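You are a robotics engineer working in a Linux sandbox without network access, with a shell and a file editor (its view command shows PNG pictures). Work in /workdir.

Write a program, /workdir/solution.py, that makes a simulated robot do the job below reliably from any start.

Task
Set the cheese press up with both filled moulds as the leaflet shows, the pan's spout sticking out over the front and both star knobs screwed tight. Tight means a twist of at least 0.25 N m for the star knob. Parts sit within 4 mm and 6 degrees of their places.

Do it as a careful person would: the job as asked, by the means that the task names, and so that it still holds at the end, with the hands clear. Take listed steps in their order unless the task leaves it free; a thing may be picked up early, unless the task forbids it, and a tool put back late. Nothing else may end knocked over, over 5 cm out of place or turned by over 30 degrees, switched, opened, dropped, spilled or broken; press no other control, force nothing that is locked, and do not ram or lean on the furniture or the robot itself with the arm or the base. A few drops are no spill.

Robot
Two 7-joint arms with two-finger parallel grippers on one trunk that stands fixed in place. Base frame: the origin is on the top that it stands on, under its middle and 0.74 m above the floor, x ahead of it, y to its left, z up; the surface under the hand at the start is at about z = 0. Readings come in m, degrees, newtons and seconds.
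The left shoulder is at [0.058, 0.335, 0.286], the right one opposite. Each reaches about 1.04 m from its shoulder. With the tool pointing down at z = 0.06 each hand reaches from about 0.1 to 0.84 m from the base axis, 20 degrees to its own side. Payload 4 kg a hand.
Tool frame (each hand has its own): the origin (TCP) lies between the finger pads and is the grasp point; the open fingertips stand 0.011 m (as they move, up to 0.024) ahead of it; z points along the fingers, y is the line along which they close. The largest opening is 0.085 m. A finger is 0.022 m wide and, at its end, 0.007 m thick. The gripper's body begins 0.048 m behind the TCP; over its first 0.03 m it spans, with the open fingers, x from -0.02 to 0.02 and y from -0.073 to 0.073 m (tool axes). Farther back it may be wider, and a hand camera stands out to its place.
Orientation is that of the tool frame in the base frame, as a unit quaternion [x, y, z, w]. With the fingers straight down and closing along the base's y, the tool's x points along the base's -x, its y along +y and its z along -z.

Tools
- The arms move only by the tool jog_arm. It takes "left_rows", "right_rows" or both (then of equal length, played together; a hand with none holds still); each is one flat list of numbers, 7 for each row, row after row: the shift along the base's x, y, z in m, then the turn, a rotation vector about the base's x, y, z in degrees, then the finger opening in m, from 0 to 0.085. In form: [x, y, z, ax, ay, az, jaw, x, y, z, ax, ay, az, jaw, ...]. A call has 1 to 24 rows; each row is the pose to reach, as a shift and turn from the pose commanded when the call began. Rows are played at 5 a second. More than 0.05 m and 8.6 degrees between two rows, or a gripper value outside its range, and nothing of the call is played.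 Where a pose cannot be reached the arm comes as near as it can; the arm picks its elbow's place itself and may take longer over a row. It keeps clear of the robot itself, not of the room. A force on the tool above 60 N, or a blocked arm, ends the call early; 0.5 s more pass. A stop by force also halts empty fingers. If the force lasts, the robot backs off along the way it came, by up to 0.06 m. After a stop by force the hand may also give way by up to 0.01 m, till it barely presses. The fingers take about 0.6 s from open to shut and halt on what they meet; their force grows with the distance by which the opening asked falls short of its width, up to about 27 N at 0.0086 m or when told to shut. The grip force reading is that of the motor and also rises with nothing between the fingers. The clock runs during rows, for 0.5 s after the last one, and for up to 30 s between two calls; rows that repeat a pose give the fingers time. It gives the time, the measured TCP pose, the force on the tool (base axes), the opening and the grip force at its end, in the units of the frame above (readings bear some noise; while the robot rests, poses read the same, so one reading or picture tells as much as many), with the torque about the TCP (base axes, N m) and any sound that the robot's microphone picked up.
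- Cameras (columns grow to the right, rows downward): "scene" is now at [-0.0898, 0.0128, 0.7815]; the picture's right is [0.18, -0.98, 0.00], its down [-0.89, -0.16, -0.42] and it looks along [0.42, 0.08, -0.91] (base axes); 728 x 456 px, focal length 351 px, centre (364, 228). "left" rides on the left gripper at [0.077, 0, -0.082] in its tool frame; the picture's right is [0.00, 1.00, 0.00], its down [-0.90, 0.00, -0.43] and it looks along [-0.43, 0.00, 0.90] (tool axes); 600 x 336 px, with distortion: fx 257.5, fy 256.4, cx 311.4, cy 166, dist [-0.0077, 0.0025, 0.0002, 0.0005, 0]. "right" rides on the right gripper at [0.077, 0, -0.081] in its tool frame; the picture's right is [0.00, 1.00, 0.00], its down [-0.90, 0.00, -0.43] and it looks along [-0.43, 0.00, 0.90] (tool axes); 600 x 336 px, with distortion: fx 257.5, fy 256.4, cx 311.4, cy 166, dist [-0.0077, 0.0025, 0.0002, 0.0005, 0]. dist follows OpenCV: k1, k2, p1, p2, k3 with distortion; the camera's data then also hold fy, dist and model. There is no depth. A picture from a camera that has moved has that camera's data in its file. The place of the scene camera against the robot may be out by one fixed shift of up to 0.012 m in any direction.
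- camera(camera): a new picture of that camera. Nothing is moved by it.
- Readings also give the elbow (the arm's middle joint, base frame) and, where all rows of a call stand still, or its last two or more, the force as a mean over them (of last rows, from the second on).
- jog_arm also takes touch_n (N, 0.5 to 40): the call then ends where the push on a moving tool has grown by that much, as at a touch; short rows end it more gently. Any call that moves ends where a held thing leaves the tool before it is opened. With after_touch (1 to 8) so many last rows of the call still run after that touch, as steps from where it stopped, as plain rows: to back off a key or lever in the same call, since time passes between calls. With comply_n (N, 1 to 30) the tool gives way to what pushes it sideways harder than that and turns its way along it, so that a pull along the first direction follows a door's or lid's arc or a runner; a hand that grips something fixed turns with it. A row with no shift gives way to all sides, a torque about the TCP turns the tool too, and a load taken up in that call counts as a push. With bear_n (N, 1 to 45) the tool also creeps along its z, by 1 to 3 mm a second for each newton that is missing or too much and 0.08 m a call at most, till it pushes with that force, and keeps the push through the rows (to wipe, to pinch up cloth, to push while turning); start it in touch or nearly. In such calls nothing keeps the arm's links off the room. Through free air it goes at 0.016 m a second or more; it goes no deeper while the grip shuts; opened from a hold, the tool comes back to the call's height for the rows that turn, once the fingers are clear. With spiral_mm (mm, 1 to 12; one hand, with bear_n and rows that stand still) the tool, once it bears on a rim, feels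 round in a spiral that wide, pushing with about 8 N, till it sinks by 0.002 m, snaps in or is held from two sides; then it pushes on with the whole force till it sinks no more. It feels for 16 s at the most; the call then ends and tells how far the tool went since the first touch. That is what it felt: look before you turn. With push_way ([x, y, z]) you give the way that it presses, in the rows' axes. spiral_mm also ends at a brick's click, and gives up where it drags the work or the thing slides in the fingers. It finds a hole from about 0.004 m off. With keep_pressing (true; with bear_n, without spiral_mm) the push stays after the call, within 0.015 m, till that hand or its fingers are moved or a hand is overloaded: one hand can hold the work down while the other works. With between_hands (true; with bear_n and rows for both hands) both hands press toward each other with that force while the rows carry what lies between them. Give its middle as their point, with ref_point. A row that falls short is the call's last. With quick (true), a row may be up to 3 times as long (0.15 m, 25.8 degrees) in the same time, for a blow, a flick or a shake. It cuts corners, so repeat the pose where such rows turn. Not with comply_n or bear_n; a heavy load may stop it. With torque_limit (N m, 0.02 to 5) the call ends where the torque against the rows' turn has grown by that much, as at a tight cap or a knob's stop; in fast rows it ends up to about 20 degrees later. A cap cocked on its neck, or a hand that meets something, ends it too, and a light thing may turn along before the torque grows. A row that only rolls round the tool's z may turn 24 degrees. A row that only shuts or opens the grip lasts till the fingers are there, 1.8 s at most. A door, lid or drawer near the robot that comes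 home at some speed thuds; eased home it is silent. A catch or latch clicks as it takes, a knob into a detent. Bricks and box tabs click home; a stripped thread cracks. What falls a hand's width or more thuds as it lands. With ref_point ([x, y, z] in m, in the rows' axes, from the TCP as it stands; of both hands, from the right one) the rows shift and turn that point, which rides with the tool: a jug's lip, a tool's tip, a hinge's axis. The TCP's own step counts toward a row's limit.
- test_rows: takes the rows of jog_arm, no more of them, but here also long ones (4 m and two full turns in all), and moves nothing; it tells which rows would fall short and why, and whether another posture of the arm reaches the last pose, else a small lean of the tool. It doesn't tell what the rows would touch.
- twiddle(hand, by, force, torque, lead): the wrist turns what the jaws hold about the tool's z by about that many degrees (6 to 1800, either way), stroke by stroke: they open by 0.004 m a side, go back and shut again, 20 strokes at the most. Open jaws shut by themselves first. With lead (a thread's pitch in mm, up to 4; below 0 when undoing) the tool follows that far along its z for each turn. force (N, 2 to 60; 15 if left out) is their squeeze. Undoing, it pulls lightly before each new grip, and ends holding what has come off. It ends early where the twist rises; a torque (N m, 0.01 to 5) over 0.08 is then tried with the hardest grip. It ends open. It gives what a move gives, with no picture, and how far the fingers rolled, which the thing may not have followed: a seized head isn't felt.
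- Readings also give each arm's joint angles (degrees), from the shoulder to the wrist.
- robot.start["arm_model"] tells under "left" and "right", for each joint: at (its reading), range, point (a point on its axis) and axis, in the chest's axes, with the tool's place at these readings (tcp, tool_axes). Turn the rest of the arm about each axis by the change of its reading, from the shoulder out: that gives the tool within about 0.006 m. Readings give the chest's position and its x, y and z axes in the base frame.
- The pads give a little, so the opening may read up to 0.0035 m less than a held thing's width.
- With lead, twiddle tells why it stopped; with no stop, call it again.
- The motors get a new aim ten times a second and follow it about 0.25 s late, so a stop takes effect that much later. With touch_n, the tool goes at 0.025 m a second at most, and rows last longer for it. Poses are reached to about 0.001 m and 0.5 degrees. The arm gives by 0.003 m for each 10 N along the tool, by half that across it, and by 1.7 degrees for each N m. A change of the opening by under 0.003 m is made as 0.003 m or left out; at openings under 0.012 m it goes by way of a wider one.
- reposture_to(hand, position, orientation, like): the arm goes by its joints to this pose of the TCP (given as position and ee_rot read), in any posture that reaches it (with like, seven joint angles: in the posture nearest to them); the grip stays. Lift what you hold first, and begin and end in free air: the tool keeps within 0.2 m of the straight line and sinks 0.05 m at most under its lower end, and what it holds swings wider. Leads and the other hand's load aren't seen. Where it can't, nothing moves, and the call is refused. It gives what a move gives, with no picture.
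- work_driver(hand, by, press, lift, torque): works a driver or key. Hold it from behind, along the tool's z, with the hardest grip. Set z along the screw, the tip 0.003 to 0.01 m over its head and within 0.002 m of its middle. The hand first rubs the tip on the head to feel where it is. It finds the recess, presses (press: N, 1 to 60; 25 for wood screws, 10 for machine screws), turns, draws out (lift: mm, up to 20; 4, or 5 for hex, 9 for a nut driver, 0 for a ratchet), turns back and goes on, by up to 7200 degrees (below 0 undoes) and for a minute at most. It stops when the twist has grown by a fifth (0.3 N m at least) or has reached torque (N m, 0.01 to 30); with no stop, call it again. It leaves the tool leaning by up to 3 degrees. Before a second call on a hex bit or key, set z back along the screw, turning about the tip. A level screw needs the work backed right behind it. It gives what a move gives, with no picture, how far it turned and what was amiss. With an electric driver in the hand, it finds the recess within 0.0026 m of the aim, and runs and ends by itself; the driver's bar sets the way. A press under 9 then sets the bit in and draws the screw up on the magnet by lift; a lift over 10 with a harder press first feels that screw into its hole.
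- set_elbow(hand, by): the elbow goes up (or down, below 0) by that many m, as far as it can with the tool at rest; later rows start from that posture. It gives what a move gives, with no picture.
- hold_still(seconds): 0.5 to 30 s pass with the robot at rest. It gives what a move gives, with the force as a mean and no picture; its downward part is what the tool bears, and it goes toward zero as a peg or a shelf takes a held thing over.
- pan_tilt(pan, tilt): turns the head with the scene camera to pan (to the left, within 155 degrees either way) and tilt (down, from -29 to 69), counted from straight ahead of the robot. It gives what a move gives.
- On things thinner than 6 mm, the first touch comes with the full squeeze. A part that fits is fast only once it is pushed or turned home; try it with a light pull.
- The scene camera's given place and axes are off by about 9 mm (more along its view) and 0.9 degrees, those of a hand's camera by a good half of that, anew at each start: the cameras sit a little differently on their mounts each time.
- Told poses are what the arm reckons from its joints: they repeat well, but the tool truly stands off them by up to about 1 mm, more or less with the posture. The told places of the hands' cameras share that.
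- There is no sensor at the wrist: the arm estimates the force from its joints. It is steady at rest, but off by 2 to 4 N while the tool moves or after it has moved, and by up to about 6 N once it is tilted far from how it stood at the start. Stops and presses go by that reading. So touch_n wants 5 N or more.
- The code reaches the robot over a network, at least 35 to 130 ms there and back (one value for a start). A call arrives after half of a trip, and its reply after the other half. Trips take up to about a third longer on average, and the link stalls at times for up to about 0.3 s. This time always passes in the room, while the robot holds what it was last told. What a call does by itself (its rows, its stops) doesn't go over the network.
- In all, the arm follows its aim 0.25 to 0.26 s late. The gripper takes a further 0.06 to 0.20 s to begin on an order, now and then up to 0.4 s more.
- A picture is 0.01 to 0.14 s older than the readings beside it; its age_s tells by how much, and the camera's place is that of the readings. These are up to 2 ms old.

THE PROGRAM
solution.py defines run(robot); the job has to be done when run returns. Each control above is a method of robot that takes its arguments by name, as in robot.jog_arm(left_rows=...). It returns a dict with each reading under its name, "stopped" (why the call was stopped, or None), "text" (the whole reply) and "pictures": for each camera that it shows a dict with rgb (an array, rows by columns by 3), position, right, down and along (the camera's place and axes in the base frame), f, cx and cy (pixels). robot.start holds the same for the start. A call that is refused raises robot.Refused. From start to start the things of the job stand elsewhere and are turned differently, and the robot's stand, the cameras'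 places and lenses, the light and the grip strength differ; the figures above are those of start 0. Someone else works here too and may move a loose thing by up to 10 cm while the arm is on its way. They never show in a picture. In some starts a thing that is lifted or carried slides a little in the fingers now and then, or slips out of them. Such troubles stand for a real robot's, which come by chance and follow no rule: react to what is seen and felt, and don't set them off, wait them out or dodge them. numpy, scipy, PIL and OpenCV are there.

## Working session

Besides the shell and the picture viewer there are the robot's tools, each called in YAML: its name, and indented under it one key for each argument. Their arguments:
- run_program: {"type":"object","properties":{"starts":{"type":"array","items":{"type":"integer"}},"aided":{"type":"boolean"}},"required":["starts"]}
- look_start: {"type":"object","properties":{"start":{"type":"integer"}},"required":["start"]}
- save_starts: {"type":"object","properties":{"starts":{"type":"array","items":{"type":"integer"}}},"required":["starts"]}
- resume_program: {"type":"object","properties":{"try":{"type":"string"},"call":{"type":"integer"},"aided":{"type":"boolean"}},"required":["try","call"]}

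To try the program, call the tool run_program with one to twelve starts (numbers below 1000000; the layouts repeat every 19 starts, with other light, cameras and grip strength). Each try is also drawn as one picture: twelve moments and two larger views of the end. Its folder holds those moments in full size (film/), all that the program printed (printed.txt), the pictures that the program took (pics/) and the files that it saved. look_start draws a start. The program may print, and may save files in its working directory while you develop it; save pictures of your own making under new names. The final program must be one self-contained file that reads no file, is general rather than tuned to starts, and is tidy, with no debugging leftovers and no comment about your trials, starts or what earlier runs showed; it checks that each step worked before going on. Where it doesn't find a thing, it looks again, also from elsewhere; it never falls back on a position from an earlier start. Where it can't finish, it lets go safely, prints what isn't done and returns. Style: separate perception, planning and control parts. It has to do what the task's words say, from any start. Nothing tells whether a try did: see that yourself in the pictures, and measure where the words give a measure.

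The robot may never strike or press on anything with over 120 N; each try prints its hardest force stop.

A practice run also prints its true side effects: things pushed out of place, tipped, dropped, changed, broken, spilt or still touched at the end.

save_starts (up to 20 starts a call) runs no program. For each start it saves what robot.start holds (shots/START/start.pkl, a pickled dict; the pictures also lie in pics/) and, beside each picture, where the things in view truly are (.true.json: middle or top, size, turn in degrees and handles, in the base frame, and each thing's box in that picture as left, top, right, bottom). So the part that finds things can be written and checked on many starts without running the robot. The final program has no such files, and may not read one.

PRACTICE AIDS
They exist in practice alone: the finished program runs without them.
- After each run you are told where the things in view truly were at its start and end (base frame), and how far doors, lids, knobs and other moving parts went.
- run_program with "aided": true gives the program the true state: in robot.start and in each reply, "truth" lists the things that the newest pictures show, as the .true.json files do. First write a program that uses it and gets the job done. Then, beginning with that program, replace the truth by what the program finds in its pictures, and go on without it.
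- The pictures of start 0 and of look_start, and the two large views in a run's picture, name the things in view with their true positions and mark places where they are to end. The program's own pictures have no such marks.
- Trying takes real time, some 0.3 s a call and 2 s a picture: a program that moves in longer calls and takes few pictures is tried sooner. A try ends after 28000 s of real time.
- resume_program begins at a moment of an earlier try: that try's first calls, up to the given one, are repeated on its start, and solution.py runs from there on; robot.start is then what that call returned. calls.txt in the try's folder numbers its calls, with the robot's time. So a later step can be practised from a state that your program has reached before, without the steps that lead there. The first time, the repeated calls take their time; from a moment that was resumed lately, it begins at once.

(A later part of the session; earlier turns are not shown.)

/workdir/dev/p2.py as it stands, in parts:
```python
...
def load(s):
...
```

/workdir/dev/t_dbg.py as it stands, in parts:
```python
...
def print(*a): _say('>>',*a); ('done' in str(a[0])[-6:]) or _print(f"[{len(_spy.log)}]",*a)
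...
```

```bash
cd /workdir && cat src/h_job.py; cat dev/t_dbg.py; cat dev/ed.py; cat dev/rp.py
```

```text
# ======================================================================================
# The job
# ======================================================================================


class Workplace:
    """Moves the hands about among the things on the table, and looks at those."""

    def __init__(self, robot):
        self.rig, self.scene = Rig(robot), Scene()
        self.arms = self.rig.arms
        self.unknown = [box(*WORK_AREA, (0, POST_TOP))]

    def other(self, arm):
        return next(other for other in self.arms.values() if other is not arm)

    def relief(self, *ignored, beside=None):
        """All that a hand has to keep clear of; `beside` is the arm that stays where it is."""
        solids = ROBOT_STAND + self.unknown + self.scene.room()
        solids += [solid for thing in self.scene.without(*ignored) for solid in thing.solids]
        if beside:
            solids += [solid.moved(beside.tool) for solid in hand_solids(beside.opening)]
        return Relief(solids)

    def travel(self, arm, tool):
        hull = hand_skin(round(arm.opening))
        if arm.load:
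            hull = np.vstack([hull, Thing(arm.load.kind, arm.grip).skin(8)])
        relief = self.relief(arm.load, beside=self.other(arm))
        arm.aim = arm.tool
        for way in routes(arm.hand, arm.place, place_of(arm.hand, tool), hull, relief, bool(arm.load))[:8]:
            if arm.reaches(way):
                return arm.follow(way)
        raise OutOfReach(f"the {arm.hand} hand has no way to {tool[:3, 3].round()}")

    def park(self, arm):
        if length(arm.tool[:3, 3] - parking(arm.hand)[:3, 3]) > 20:
            self.travel(arm, parking(arm.hand))
            arm.straighten()

    def look_at(self, arm, target, distance, wish=None):
        """Takes a picture of a point with a hand's camera; a list with the view, or an empty one."""
        relief = self.relief(beside=self.other(arm))
        tool = viewpoint(arm.hand, np.array(target, float), distance, relief, WIDEST, wish)
        if tool is None:
            return []
        try:
            self.travel(arm, tool)
        except OutOfReach:
            return []
        arm.set_jaw(WIDEST)
        return [self.rig.look(arm.hand)]

    def survey(self, shift=(0, 0)):
        """Pictures of the whole table and of the press, with all three cameras."""
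        for arm in self.arms.values():
            self.park(arm)
        views = [self.rig.look("scene")]
        for hand, side in HANDS.items():
            arm, middle = self.arms[hand], self.scene.press.at + UP * 30
            end = middle + (0, side * 120, 0)
            for x, y in ((270, 470), (570, 450), (520, 130)):
                views += self.look_at(arm, (x + shift[0], side * y + shift[1], 0), 430)
            for target, distance, roll in ((middle, 330, 90), (end, 220, 70), (end, 220, -20), (middle, 300, -100)):
                views += self.look_at(arm, target, distance, with_roll(hand, roll))
            views += self.look_at(arm, (170, side * 110, 0), 400)
            self.park(arm)
        return views

    def study(self, point, distance=280):
        """Pictures of one spot from three sides, and from the head."""
        arm = self.arms["left" if point[1] > 0 else "right"]
        self.park(self.other(arm))
        rolls = sorted((-100, 0, 100), key=lambda roll: roll * np.sign(roll_of(arm.hand, arm.tool)), reverse=True)
        views = [self.rig.look("scene")]
        for roll in rolls:
            views += self.look_at(arm, point, distance, with_roll(arm.hand, roll))
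        return views + [self.rig.look("scene")]

    def get_to_know(self):
        """Finds the press, calibrates the cameras on it, and finds the other things."""
        pictures = self.rig.robot.start["pictures"]
        self.scene.get_bearings([self.rig.view_of(name, pictures[name]) for name in self.rig.cameras if name in pictures])
        for arm in self.arms.values():
            self.park(arm)
        for pan, tilt in ((None, None), (0, 62), (30, 62), (-30, 62)):
            if tilt:
                self.rig.call("pan_tilt", pan=pan, tilt=tilt)
            if self.scene.get_bearings([self.rig.look("scene")]):
                self.unknown = [box(*WORK_AREA, (0, 70))]
                views = self.survey()
                if self.scene.calibrate(views):
                    self.scene.take_stock(views)
                    self.scene.refine(views)
                    self.unknown = []
                    return
        raise Setback("the press is nowhere to be seen")

    def hunt(self, kind, last_seen=None):
        """Looks for one more part of a kind: round where it was last seen, then all over the table."""
        if last_seen is not None:
            spot = np.array([*last_seen[:2], min(last_seen[2], 60)])
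            for distance, radius in ((300, 150), (420, 300)):
                if self.scene.find_any_way(kind, self.study(spot, distance), around(spot, radius)):
                    return
        for shift in ((0, 0), (-60, 70)):
            if self.scene.find_any_way(kind, self.survey(shift), WORK_AREA):
                return
        raise Setback(f"a {kind.name} is nowhere to be seen")


class Job:
    """Brings the parts to their seats, one after the other."""

    TRIES_PER_SEAT = 8

    def __init__(self, robot):
        self.place = Workplace(robot)
        self.rig, self.scene, self.arms = self.place.rig, self.place.scene, self.place.arms
        self.seats = leaflet_steps()
        self.missing = []

    @property
    def seated(self):
        return [seat.part for seat in self.seats if seat.part]

    def work(self):
        self.place.get_to_know()
        setbacks = {seat: 0 for seat in self.seats}
        while seat := next((seat for seat in self.seats if not seat.done), None):
            try:
                self.serve(seat)
            except Setback as setback:
                print(f"{seat.kind.name}: {setback}")
                setbacks[seat] += 1
                if setbacks[seat] >= self.TRIES_PER_SEAT:
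                    raise
                if isinstance(setback, Loss):
                    self.write_off(setback.part)
                self.free_hands()

    def write_off(self, part):
        """Notes that a part has to be looked for."""
        self.scene.forget(part)
        self.missing.append(part)
        for seat in self.seats:
            if seat.part is part:
                seat.part, seat.done = None, False

    def free_hands(self):
        """Puts down what a hand still holds, and lifts the hands out of the things."""
        for arm in self.arms.values():
            if arm.load:
                try:
                    self.put_aside(arm)
                except Loss as loss:
                    self.write_off(loss.part)
            if arm.tool[2, 3] < 230:
                arm.aim = arm.tool
                arm.go(raised(arm.aim, min(70, 240 - arm.tool[2, 3])))

    def serve(self, seat):
        while self.missing:
            part = self.missing.pop()
            self.place.hunt(part.kind, part.at)
        if not seat.part:
            arm, transfer = self.fetch(seat)
            if seat.kind is KNOB:
                self.start_thread(arm, seat, transfer)
            else:
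                self.set_in(arm, seat, transfer)
        if seat.kind is KNOB:
            self.tighten(seat)
        seat.done = True
        print(f"{seat.kind.name}: done")

    # ---- Taking a part ---------------------------------------------------------------

    def plan(self, seat):
        """The loose part that suits a seat best, and how to bring it there."""
        parts = [part for part in self.scene.of_kind(seat.kind) if part not in self.seated]
        if not parts:
            self.place.hunt(seat.kind)
            return self.plan(seat)
        choices = []
        for part in parts:
            found = transfers(part, seat.pose(self.scene.press), seat.kind.spins, self.place.relief(part), seat.kind is KNOB)
            choices += [(part, transfer) for transfer in found]
        if not choices:
            raise Setback("there is no way to take it")
        return min(choices, key=lambda choice: choice[1].cost + apart(choice[0].pose, choice[1].goal) / 500)

    def fetch(self, seat):
        part, transfer = self.plan(seat)
        arm, grasp = self.arms[transfer.hand], transfer.grasp
        self.place.park(self.place.other(arm))
        planned = part.pose
        self.place.travel(arm, raised(planned @ grasp.pose, 110))
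        arm.set_jaw(grasp.opening)
        views = []
        for height in (110, clear_of(part, grasp) + 12):
            arm.settle(raised(part.pose @ grasp.pose, height))
            views.append(self.rig.look(arm.hand))
            if not self.scene.confirm(part, views[-1:], views[:-1]):
                raise Loss(part, "it is not where it was")
            if apart(part.pose, planned) > 6:
                raise Setback("it has been moved")
        self.scene.review([*views, self.rig.look("scene")], self.scene.without(part, *self.seated))
        take = part.pose @ grasp.pose
        if not self.place.relief(part).clearance(take, grasp.opening):
            raise Setback("something is in the fingers' way")
        arm.settle(raised(take, height - 6))
        if arm.lower(take) > 2.0:
            raise Loss(part, "the fingers met something on their way down")
        arm.take(part, grasp)
        return arm, transfer

    # ---- Putting it in its place -----------------------------------------------------

    def line_up(self, arm, seat, goal, closely):
        """Brings the load over its seat and measures both; gives the tool's pose that would seat it.

        The other hand's camera helps if it is to be done closely, or if the load has slid.
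        """
        part = arm.load
        hover = raised(goal, seat.mouth - seat.z + 16)
        self.place.travel(arm, hover @ inverse(arm.grip))
        fixed = [self.scene.press, *self.seated]
        views = [self.rig.look(arm.hand), self.rig.look("scene")]
        correction, _ = (self.scene.anchor(view, fixed) for view in views)
        tool = correction @ arm.tool
        expected = part.pose = tool @ arm.grip
        seen = self.scene.fit_held(part, views, tool)
        if closely or part.kind is BEAM or not seen or length(part.at - expected[:3, 3]) > 2:
            helper = self.place.other(arm)
            ends = carry(hover, [(s * POST_X * (part.kind is BEAM), 0, 0) for s in SIDES])
            views += self.place.look_at(helper, max(ends, key=lambda end: end[1] * HANDS[helper.hand]), 240)
            self.scene.anchor(views[-1], fixed)
            if not self.scene.fit_held(part, views, tool):
                raise Setback("it does not sit in the fingers as it should")
        arm.grip = inverse(tool) @ part.pose
        if part.kind.round or part.kind is KNOB:
            goal = frame(goal[:3, 3], yaw_of(part.pose))
        return inverse(correction) @ goal @ inverse(arm.grip)

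    def set_in(self, arm, seat, transfer):
        part, depth = arm.load, seat.mouth - seat.z
        for attempt in range(3):
            put = self.line_up(arm, seat, transfer.goal, closely=attempt > 0)
            arm.settle(raised(put, depth + 4))
            left = arm.lower(raised(put, 0.3))
            if left > 2.0:
                arm.feel_in(3)
                left = arm.tool[2, 3] - put[2, 3]
            if left < 2.0:
                break
            arm.go(raised(put, depth + 16), step=8)
        else:
            raise Setback("it does not go in")
        arm.release(transfer.grasp.opening)
        part.pose = frame((*part.at[:2], seat.z), yaw_of(part.pose))
        arm.go(raised(arm.aim, 80), step=16)
        views = [self.rig.look(arm.hand), self.rig.look("scene")]
        for view in views:
            self.scene.anchor(view, [self.scene.press, *self.seated])
        if not self.scene.confirm(part, views) or not seat.holds(part, self.scene.press):
            raise Loss(part, "it does not sit in its place")
        seat.part = part

    def put_aside(self, arm):
        part = arm.load
        relief = self.place.relief(part)
        for spot in resting_places(part, relief):
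            put = spot @ frame(yaw=yaw_of(part.pose)) @ inverse(arm.grip)
            if strain(arm.hand, put) < 2 and relief.clearance(put, arm.opening + 16):
                self.place.travel(arm, raised(put, 30))
                arm.lower(raised(put, -2))
                break
        arm.release(min(arm.opening + 16, WIDEST))
        raise Loss(part, "it was put aside")

    # ---- The knobs -------------------------------------------------------------------

    def start_thread(self, arm, seat, transfer):
        part = arm.load
        for attempt in range(3):
            put = self.line_up(arm, seat, transfer.goal, closely=attempt > 0)
            arm.settle(raised(put, seat.mouth - seat.z + 4))
            arm.lower(raised(put, 3))
            arm.turn_load(-175)
            if arm.load_is_fast():
                break
            arm.go(raised(arm.aim, 16), step=8)
        else:
            raise Setback("it does not catch the thread")
        arm.release(transfer.grasp.opening)
        part.pose = frame((*seat.pose(self.scene.press)[:2, 3], seat.mouth - 2), yaw_of(part.pose))
        seat.part = part

    def tighten(self, seat):
        """Screws a knob down till it is tight, and stays so at a second try."""
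        knob = seat.part
        arm = min(self.arms.values(), key=lambda arm: apart(arm.tool, knob.pose))
        self.place.park(self.place.other(arm))
        for _ in range(12):
            over = frame(knob.at + UP * KNOB_DEPTH, yaw_of(arm.tool @ DOWN)) @ DOWN
            arm.set_jaw(max(arm.jaw, 62.0))
            if apart(arm.tool, over) > 5:
                self.place.travel(arm, raised(over, 50))
            arm.settle(raised(over, max(arm.tool[2, 3] - over[2, 3], 0)))
            if arm.tool[2, 3] > over[2, 3] + 1 and arm.lower(over) > 3:
                raise Setback("the fingers do not get round it")
            rolled, tight = arm.twiddle(720)
            knob.pose = raised(knob.pose, max(-rolled / 360 * THREAD_PITCH, seat.z - knob.at[2]))
            if tight and rolled < 15:
                break
        else:
            raise Setback("it does not get tight")
        arm.go(raised(arm.aim, 70), step=16)

    def leave(self):
        """Lets go safely, takes the hands away, and tells what is not done."""
        for step in (self.free_hands, *(functools.partial(self.place.park, arm) for arm in self.arms.values())):
            try:
                step()
            except Setback as setback:
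                print(f"While leaving: {setback}")
        undone = [seat.kind.name for seat in self.seats if not seat.done]
        print("Not done: " + ", ".join(undone) if undone else "The press is set up.")


def run(robot):
    job = Job(robot)
    try:
        job.work()
    except Setback as setback:
        print(f"Giving up: {setback}")
    job.leave()


# ---- development wrapper (not part of the final program)
import pickle, time, traceback
np.set_printoptions(suppress=True,linewidth=200,precision=1)
_NAMES={'whey pan':PAN,'draining grid':GRID,'filled cheese mould':MOULD,'wooden follower':FOLLOWER,'thick washer':WASHER,'press beam':BEAM,'star knob':KNOB}
_MID={PAN:(0,-14,11),GRID:(0,0,15),MOULD:(0,0,31),FOLLOWER:(0,0,20),WASHER:(0,0,3),BEAM:(0,0,11),KNOB:(0,0,14)}
class _Spy:
    def __init__(s,robot): s._r=robot; s.start=robot.start; s.Refused=robot.Refused; s.log=[('start',{},robot.start)]; s.truth=[]
    def __getattr__(s,n):
        def f(**k):
            try: r=getattr(s._r,n)(**k)
            except s._r.Refused as e:
                s.log.append((n,k,('refused',str(e)))); raise
            keep=dict(r)
            if n!='camera': keep.pop('pictures',None)
            else: keep['pictures']={c:{**p,'rgb':cv2.imencode('.png',np.ascontiguousarray(p['rgb']))[1]} for c,p in r['pictures'].items()}
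            s.log.append((n,k,keep))
            if r.get('truth'):
                t=r['truth']; s.truth=(t['things'] if isinstance(t,dict) else t)+s.truth[:30]
            if n=='twiddle' or 'spiral_mm' in k or r.get('stopped') or any('heard' in q or 'sound' in q for q in r):
                h=k.get('hand') or ('left' if 'left_rows' in k else 'right')
                _say('  *',n,[l[:110] for l in r['text'].split('\n') if not l.startswith(('left_','right_','chest','head','time','left joints','right joints'))],np.array(r.get(h+'_position',0))*1000,r.get(h+'_ft_force'))
            return r
        return f
_LINES=[]
def _say(*a): _LINES.append(f"[{len(_spy.log)}] "+' '.join(str(x) for x in a))
def _err(t):
    T=[x for x in _spy.truth[:14] if _NAMES.get(x['name']) is t.kind]
    if not T: return ''
    c=carry(t.pose,_MID[t.kind]); x=min(T,key=lambda x:length(np.array(x['centre'])*1000-c))
    return f"err{c-np.array(x['centre'])*1000} tilt {tilt_of(t.pose):.1f}/{x['tilt']}"
def _wrap(cls,name,after):
    f=getattr(cls,name)
    def g(self,*a,**k):
        r=f(self,*a,**k); after(self,r,*a); return r
    setattr(cls,name,g)
def _pl(T): return f"({T[0,3]:.1f},{T[1,3]:.1f},{T[2,3]:.1f}) y{yaw_of(T):.1f} t{tilt_of(T):.1f}"
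def _m(S,t,V): return [f"{m.share:.2f}/{m.expected:.0f}" for m in (S.match(t,[v],S.without(t)) for v in V)]
_wrap(Scene,'confirm',lambda S,r,t,V,*a:_say(' confirm',t.kind.name,r,_pl(t.pose),_m(S,t,V),_err(t)))
_wrap(Scene,'fit_held',lambda S,r,t,V,tool:_say(' held',r,_pl(t.pose),_m(S,t,V),_err(t),'slack',V[0].slack[:3]))
_wrap(Scene,'find',lambda S,r,k,*a:_say(' find',k.name,r and _pl(r.pose)))
_wrap(Arm,'lower',lambda A,r,t:_say(' lower left',round(r,1),A.tool[:2,3]-t[:2,3],A.reading('ft_force')))
_wrap(Arm,'take',lambda A,r,p,g:_say(' take',round(A.opening,1),A.reading('joint angles')))
_wrap(Arm,'load_is_fast',lambda A,r:_say(' fast',r,_pl(A.load.pose)))
_wrap(Job,'plan',lambda J,r,s:_say('plan',s.kind.name,_pl(r[0].pose),r[1].hand,'lean',r[1].grasp.lean,'open',r[1].grasp.opening,'cost',round(r[1].cost,2),'t',J.rig.readings['time_s']))
_run=run; _print=print
def print(*a): _say('>>',*a); ('done' in str(a[0])[-6:]) or _print(f"[{len(_spy.log)}]",*a)
def run(robot):
    global _spy
    _spy=_Spy(robot); t0=time.process_time()
    try: _run(_spy)
    except Exception: _print(traceback.format_exc()[-1500:])
    finally:
        _print('cpu',round(time.process_time()-t0),'calls',len(_spy.log))
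        open('trace.txt','w').write('\n'.join(_LINES)+'\n'); pickle.dump(_spy.log,open('log.pkl','wb'))
A,B,C,D,E_,G,H=['/workdir/src/'+f for f in('a_geometry.py','b_models.py','c_perception.py','d_scene.py','e_planning.py','g_control.py','h_job.py')]
def sub(f,a,b):
    s=open(f).read(); assert s.count(a)==1,(f,a,s.count(a)); open(f,'w').write(s.replace(a,b))
def between(f,a,b,new):
    s=open(f).read(); i=s.index(a); j=s.index(b,i+1) if b else len(s); open(f,'w').write(s[:i]+new+s[j:])
"""Offline helpers on the log of a run: views by call number, with the calibration redone from the survey."""
from tools import *
import glob,os
NAMES={'whey pan':PAN,'draining grid':GRID,'filled cheese mould':MOULD,'wooden follower':FOLLOWER,'thick washer':WASHER,'press beam':BEAM,'star knob':KNOB,'leaflet':LEAFLET}
MID={PAN:(0,-14,11),GRID:(0,0,15),MOULD:(0,0,31),FOLLOWER:(0,0,20),WASHER:(0,0,3),BEAM:(0,0,11),KNOB:(0,0,14),LEAFLET:(0,0,133)}
KN={k.name:k for k in (*STOCK,PRESS,BRUSH,LEAFLET)}
class Run:
    def __init__(s,name,calib=True):
        s.dir=sorted(glob.glob(f'/workdir/runs/{name}'))[-1]; s.L=pickle.load(open(s.dir+'/log.pkl','rb'))
        s.cams={c:Camera() for c in ('scene','left','right')}
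        s.pics=[i+1 for i,(n,k,r) in enumerate(s.L) if n=='camera']
        s.survey=[s.view(i) for i in s.pics[1:18]]
        if calib:
            f=s.dir+'/calib.pkl'; s.S=Scene()
            if not os.path.exists(f):
                s.S.get_bearings(s.survey[:1]); s.S.calibrate(s.survey); s.S.take_stock(s.survey); s.S.refine(s.survey)
                pickle.dump(([(t.kind.name,t.pose) for t in s.S.things],{c:k.mount for c,k in s.cams.items()}),open(f,'wb'))
            T,M=pickle.load(open(f,'rb')); s.S.things=[Thing(KN[n],p) for n,p in T]; s.S.press=s.S.things[0]
            for c in M: s.cams[c].mount=M[c]
    def at(s,i): return max(p for p in s.pics if p<=i)
    def rd(s,i): return next(r for n,k,r in s.L[:i][::-1] if isinstance(r,dict) and 'left_position' in r)
    def view(s,i):
        i=s.at(i); n,k,r=s.L[i-1]; c=k['camera']; p=dict(r['pictures'][c]); p['rgb']=cv2.imdecode(p['rgb'],1)
        v=View(s.cams[c],p,rsolids(s.rd(i),c)); v.name=c; v.i=i; v.raw=p['rgb'][:,:,::-1].copy(); return v
    def truth(s,i):
        t=s.L[s.at(i)-1][2].get('truth',[]); return t['things'] if isinstance(t,dict) else t
    def things(s,i):
        "upright things of the truth in that picture"
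        out=[]
        for x in s.truth(i):
            k=NAMES.get(x['name'])
            if k and k is not LEAFLET:
                R=frame(yaw=x['yaw']); out.append(Thing(k,frame(np.array(x['centre'])*1000-carry(R,MID[k])+(carry(R,(0,2,0)) if k is KNOB else 0),x['yaw'])))
        return out
if __name__=='__main__':
    R=Run(sys.argv[1],False); cols=int(sys.argv[2]); sc=float(sys.argv[3]); ims=[];lab=[]
    for a in sys.argv[4:]:
        for i in ([p for p in R.pics if int(a.split('-')[0])<=p<=int(a.split('-')[1])] if '-' in a else [int(a)]):
            v=R.view(i); ims.append(v.raw[:336,64:664].copy() if v.name=='scene' else v.raw); lab.append(f'{v.i} {v.name}')
    mont(ims,'/workdir/v/a.png',cols,sc,lab)
```

View /workdir/start0/pics/000_scene.png

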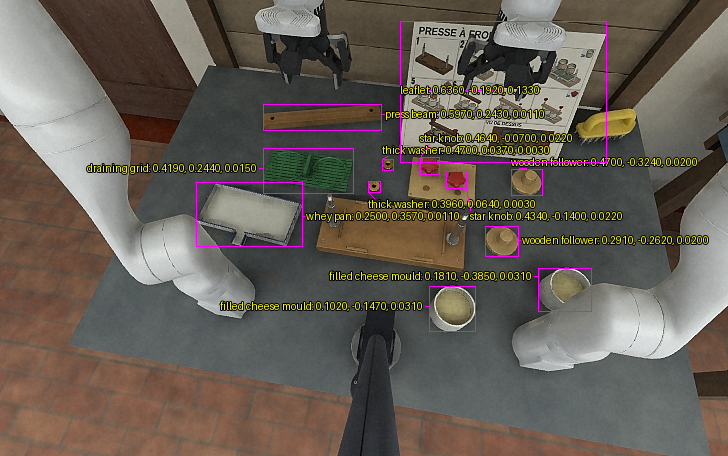

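```bash
cd /workdir && ls runs | tail -12; nproc; grep -h -A0 "twiddle" runs/015_*/trace.txt runs/014_*/trace.txt | cut -c1-420 | head -40
```

```text
012_start12
012_start2
012_start3
012_start4
012_start8
012_start9
013_start0
014_start0
015_start0
015_start1
015_start2
015_start3
2
[554]   * twiddle ['fingers rolled: 720.0', 'strokes: 5'] [ 265.9 -139.2  185.3] [0.7, 0.1, -1.4]
--
[559]   * twiddle ['fingers rolled: 720.0', 'strokes: 5'] [ 265.8 -138.   182.1] [1.8, -1.2, -1.2]
--
[564]   * twiddle ['fingers rolled: 496.0', 'strokes: 5', 'stopped: the twist at the wrist rose to the torque asked for'] [ 263.3 -139.5  177.6] [1.7, 0.8, 0.0]
[568]   * twiddle ['fingers rolled: 30.0', 'strokes: 2', 'stopped: the twist at the wrist rose to the torque asked for'] [ 265.6 -140.2  179.2] [0.6, 0.9, 0.3]
--
[571]   * twiddle ['fingers rolled: 145.0', 'strokes: 3', 'stopped: the grip shut on nothing'] [ 290.  -116.6  184.3] [9.0, 11.4, -0.3]
--
[533]   * twiddle ['fingers rolled: 720.0', 'strokes: 5'] [ 265.6 -138.8  192.2] [1.8, 2.0, 0.4]
[534]   * twiddle ['fingers rolled: 720.0', 'strokes: 5'] [ 265.9 -139.3  191.3] [1.8, 1.0, 0.0]
[535]   * twiddle ['fingers rolled: 550.0', 'strokes: 7', 'stopped: the twist at the wrist rose to the torque asked for'] [ 262.4 -137.6  192.9] [2.1, 1.3, 0.2]
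[536]   * twiddle ['fingers rolled: 0.0', 'strokes: 1', 'stopped: the grip shut on nothing'] [ 261.8 -137.2  198.2] [0.5, 0.5, -0.7]
--
[541]   * twiddle ['fingers rolled: 0.0', 'strokes: 0', 'stopped: the jaws are shut, and hold nothing'] [ 264.9 -140.6  240.1] [1.4, 1.0, -1.4]
--
[545]   * twiddle ['fingers rolled: 0.0', 'strokes: 0', 'stopped: the jaws are shut, and hold nothing'] [ 265.1 -139.5  240. ] [0.8, 1.0, 0.4]
--
[548]   * twiddle ['fingers rolled: 0.0', 'strokes: 0', 'stopped: the jaws are shut, and hold nothing'] [ 264.9 -140.3  239.8] [1.2, -1.0, -1.1]
--
[550]   * twiddle ['fingers rolled: 0.0', 'strokes: 0', 'stopped: the jaws are shut, and hold nothing'] [ 264.9 -140.3  239.8] [0.9, -0.9, -0.8]
--
[554]   * twiddle ['fingers rolled: 0.0', 'strokes: 0', 'stopped: the jaws are shut, and hold nothing'] [ 264.8 -140.5  239.9] [0.2, 0.6, 1.7]
--
[558]   * twiddle ['fingers rolled: 0.0', 'strokes: 0', 'stopped: the jaws are shut, and hold nothing'] [ 264.9 -140.4  239.7] [0.0, -0.1, -0.9]
--
[562]   * twiddle ['fingers rolled: 0.0', 'strokes: 0', 'stopped: the jaws are shut, and hold nothing'] [ 264.8 -140.7  239.8] [1.7, 0.3, -1.3]
```

```bash
cd /workdir/dev && python - <<'E'
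import pickle,glob,numpy as np
for d in sorted(glob.glob('/workdir/runs/01[345]_*')):
    try: L=pickle.load(open(d+'/log.pkl','rb'))
    except Exception as e: print(d,e); continue
    print(d)
    n=0
    for i,(c,k,r) in enumerate(L):
        if c=='twiddle' and n<6:
            n+=1
            h=k['hand']
            print(i+1,k,r['time_s'],r.get('fingers rolled'),r.get('strokes'),r['stopped'],np.round(np.array(r[h+'_position'])*1000,1),r[h+'_moment'],r[h+'_gripper_width'],r[h+'_joint angles'][6])
            if n==3: print(r['text'])
E
cat /workdir/runs/015_start0/printed.txt | tail; ls /workdir/runs/015_start0
```

```text
/workdir/runs/013_start0
/workdir/runs/014_start0
533 {'hand': 'right', 'by': 720, 'lead': 1.5, 'torque': 0.6, 'force': 25} 733.6 720.0 5 None [ 265.6 -138.8  192.2] [-0.28, 0.26, -0.01] 0.068 -90.8
534 {'hand': 'right', 'by': 720, 'lead': 1.5, 'torque': 0.6, 'force': 25} 795.7 720.0 5 None [ 265.9 -139.3  191.3] [-0.13, 0.15, -0.17] 0.068 -90.5
535 {'hand': 'right', 'by': 720, 'lead': 1.5, 'torque': 0.6, 'force': 25} 863.5 550.0 7 the twist at the wrist rose to the torque asked for [ 262.4 -137.6  192.9] [-0.06, 0.28, -0.09] 0.0688 -83.2
time_s: 863.5
left_position: [0.2908, 0.6091, 0.3005]
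left_ee_rot: [0.907, 0.422, -0.001, 0.0]
left_ft_force: [-0.3, -2.1, 2.0]
left_mean force: [-0.29, -2.09, 2.03]
left_moment: [0.11, -0.04, -0.01]
left_gripper_width: 0.0424
left_grip_force: 0.0
left_joint angles: [-53.4, 8.6, -3.3, 98.4, 0.6, 73.0, 0.0]
left_elbow: [0.0931, 0.3842, 0.7019]
right_position: [0.2624, -0.1376, 0.1929]
right_ee_rot: [0.943, -0.334, -0.003, -0.008]
right_ft_force: [2.1, 1.3, 0.2]
right_mean force: [0.78, 0.15, 2.73]
right_moment: [-0.06, 0.28, -0.09]
right_gripper_width: 0.0688
right_grip_force: 0.0
right_joint angles: [28.1, 5.4, -15.6, 124.9, 1.0, 49.1, -83.2]
right_elbow: [0.096, -0.3169, 0.705]
chest position: [-0.0001, -0.0002, 0.2858]
chest axes: [[1.0, 0.0, 0.0], [0.0, 1.0, 0.0], [0.0, 0.0, 1.0]]
head pan, tilt: [10.3, 64.9]
fingers rolled: 550.0
strokes: 7
stopped: the twist at the wrist rose to the torque asked for
536 {'hand': 'right', 'by': 720, 'lead': 1.5, 'torque': 0.6, 'force': 25} 879.9 0.0 1 the grip shut on nothing [ 261.8 -137.2  198.2] [-0.1, 0.01, -0.03] 0.0 -83.7
541 {'hand': 'right', 'by': 720, 'lead': 1.5, 'torque': 0.6, 'force': 25} 885.5 0.0 0 the jaws are shut, and hold nothing [ 264.9 -140.6  240.1] [-0.17, 0.18, -0.02] 0.0 -81.7
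545 {'hand': 'right', 'by': 720, 'lead': 1.5, 'torque': 0.6, 'force': 25} 890.0 0.0 0 the jaws are shut, and hold nothing [ 265.1 -139.5  240. ] [-0.02, 0.08, -0.04] 0.0 -81.5
/workdir/runs/015_start0
554 {'hand': 'right', 'by': 720, 'lead': 1.5, 'torque': 0.6, 'force': 25} 762.3 720.0 5 None [ 265.9 -139.2  185.3] [0.1, 0.03, 0.02] 0.068 -93.0
559 {'hand': 'right', 'by': 720, 'lead': 1.5, 'torque': 0.6, 'force': 25} 826.1 720.0 5 None [ 265.8 -138.   182.1] [0.29, 0.27, 0.02] 0.068 -93.7
564 {'hand': 'right', 'by': 720, 'lead': 1.5, 'torque': 0.6, 'force': 25} 885.4 496.0 5 the twist at the wrist rose to the torque asked for [ 263.3 -139.5  177.6] [-0.18, 0.14, -0.02] 0.0676 -15.2
time_s: 885.4
left_position: [0.2895, 0.6099, 0.2994]
left_ee_rot: [0.907, 0.42, -0.004, 0.0]
left_ft_force: [-1.6, -0.3, 2.2]
left_mean force: [-1.58, -0.28, 2.18]
left_moment: [-0.03, -0.2, -0.08]
left_gripper_width: 0.0424
left_grip_force: 0.0
left_joint angles: [-53.8, 8.8, -3.7, 98.4, 0.8, 73.2, 0.2]
left_elbow: [0.0931, 0.3851, 0.702]
right_position: [0.2633, -0.1395, 0.1776]
right_ee_rot: [0.961, 0.276, -0.004, 0.0]
right_ft_force: [1.7, 0.8, 0.0]
right_mean force: [1.7, 0.66, -0.4]
right_moment: [-0.18, 0.14, -0.02]
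right_gripper_width: 0.0676
right_grip_force: 0.1
right_joint angles: [23.8, 8.2, -21.0, 125.7, 3.7, 47.0, -15.2]
right_elbow: [0.1161, -0.3118, 0.703]
chest position: [-0.0001, -0.0002, 0.2858]
chest axes: [[1.0, 0.0, 0.0], [0.0, 1.0, 0.0], [0.0, 0.0, 1.0]]
head pan, tilt: [10.3, 64.9]
fingers rolled: 496.0
strokes: 5
stopped: the twist at the wrist rose to the torque asked for
568 {'hand': 'right', 'by': 720, 'lead': 1.5, 'torque': 0.6, 'force': 25} 902.3 30.0 2 the twist at the wrist rose to the torque asked for [ 265.6 -140.2  179.2] [-0.08, -0.01, -0.12] 0.0688 13.0
571 {'hand': 'right', 'by': 720, 'lead': 1.5, 'torque': 0.6, 'force': 25} 942.6 145.0 3 the grip shut on nothing [ 290.  -116.6  184.3] [0.01, 0.1, -0.07] 0.0 -7.5
/workdir/runs/015_start1
/workdir/runs/015_start2
/workdir/runs/015_start3
[331] beam: the beam slipped out of the left hand
[414] washer: the washer slipped out of the right hand
[571] star knob: screwing was stopped: the grip shut on nothing
[572] Giving up: the right arm was stopped: stopped in row 3 (right hand): the held thing left the tool; the commanded pose is now the measured one
[576] Not done: star knob, star knob
cpu 87 calls 576
calls.txt
film
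film.png
log.pkl
pics
printed.txt
solution.py
trace.txt
```

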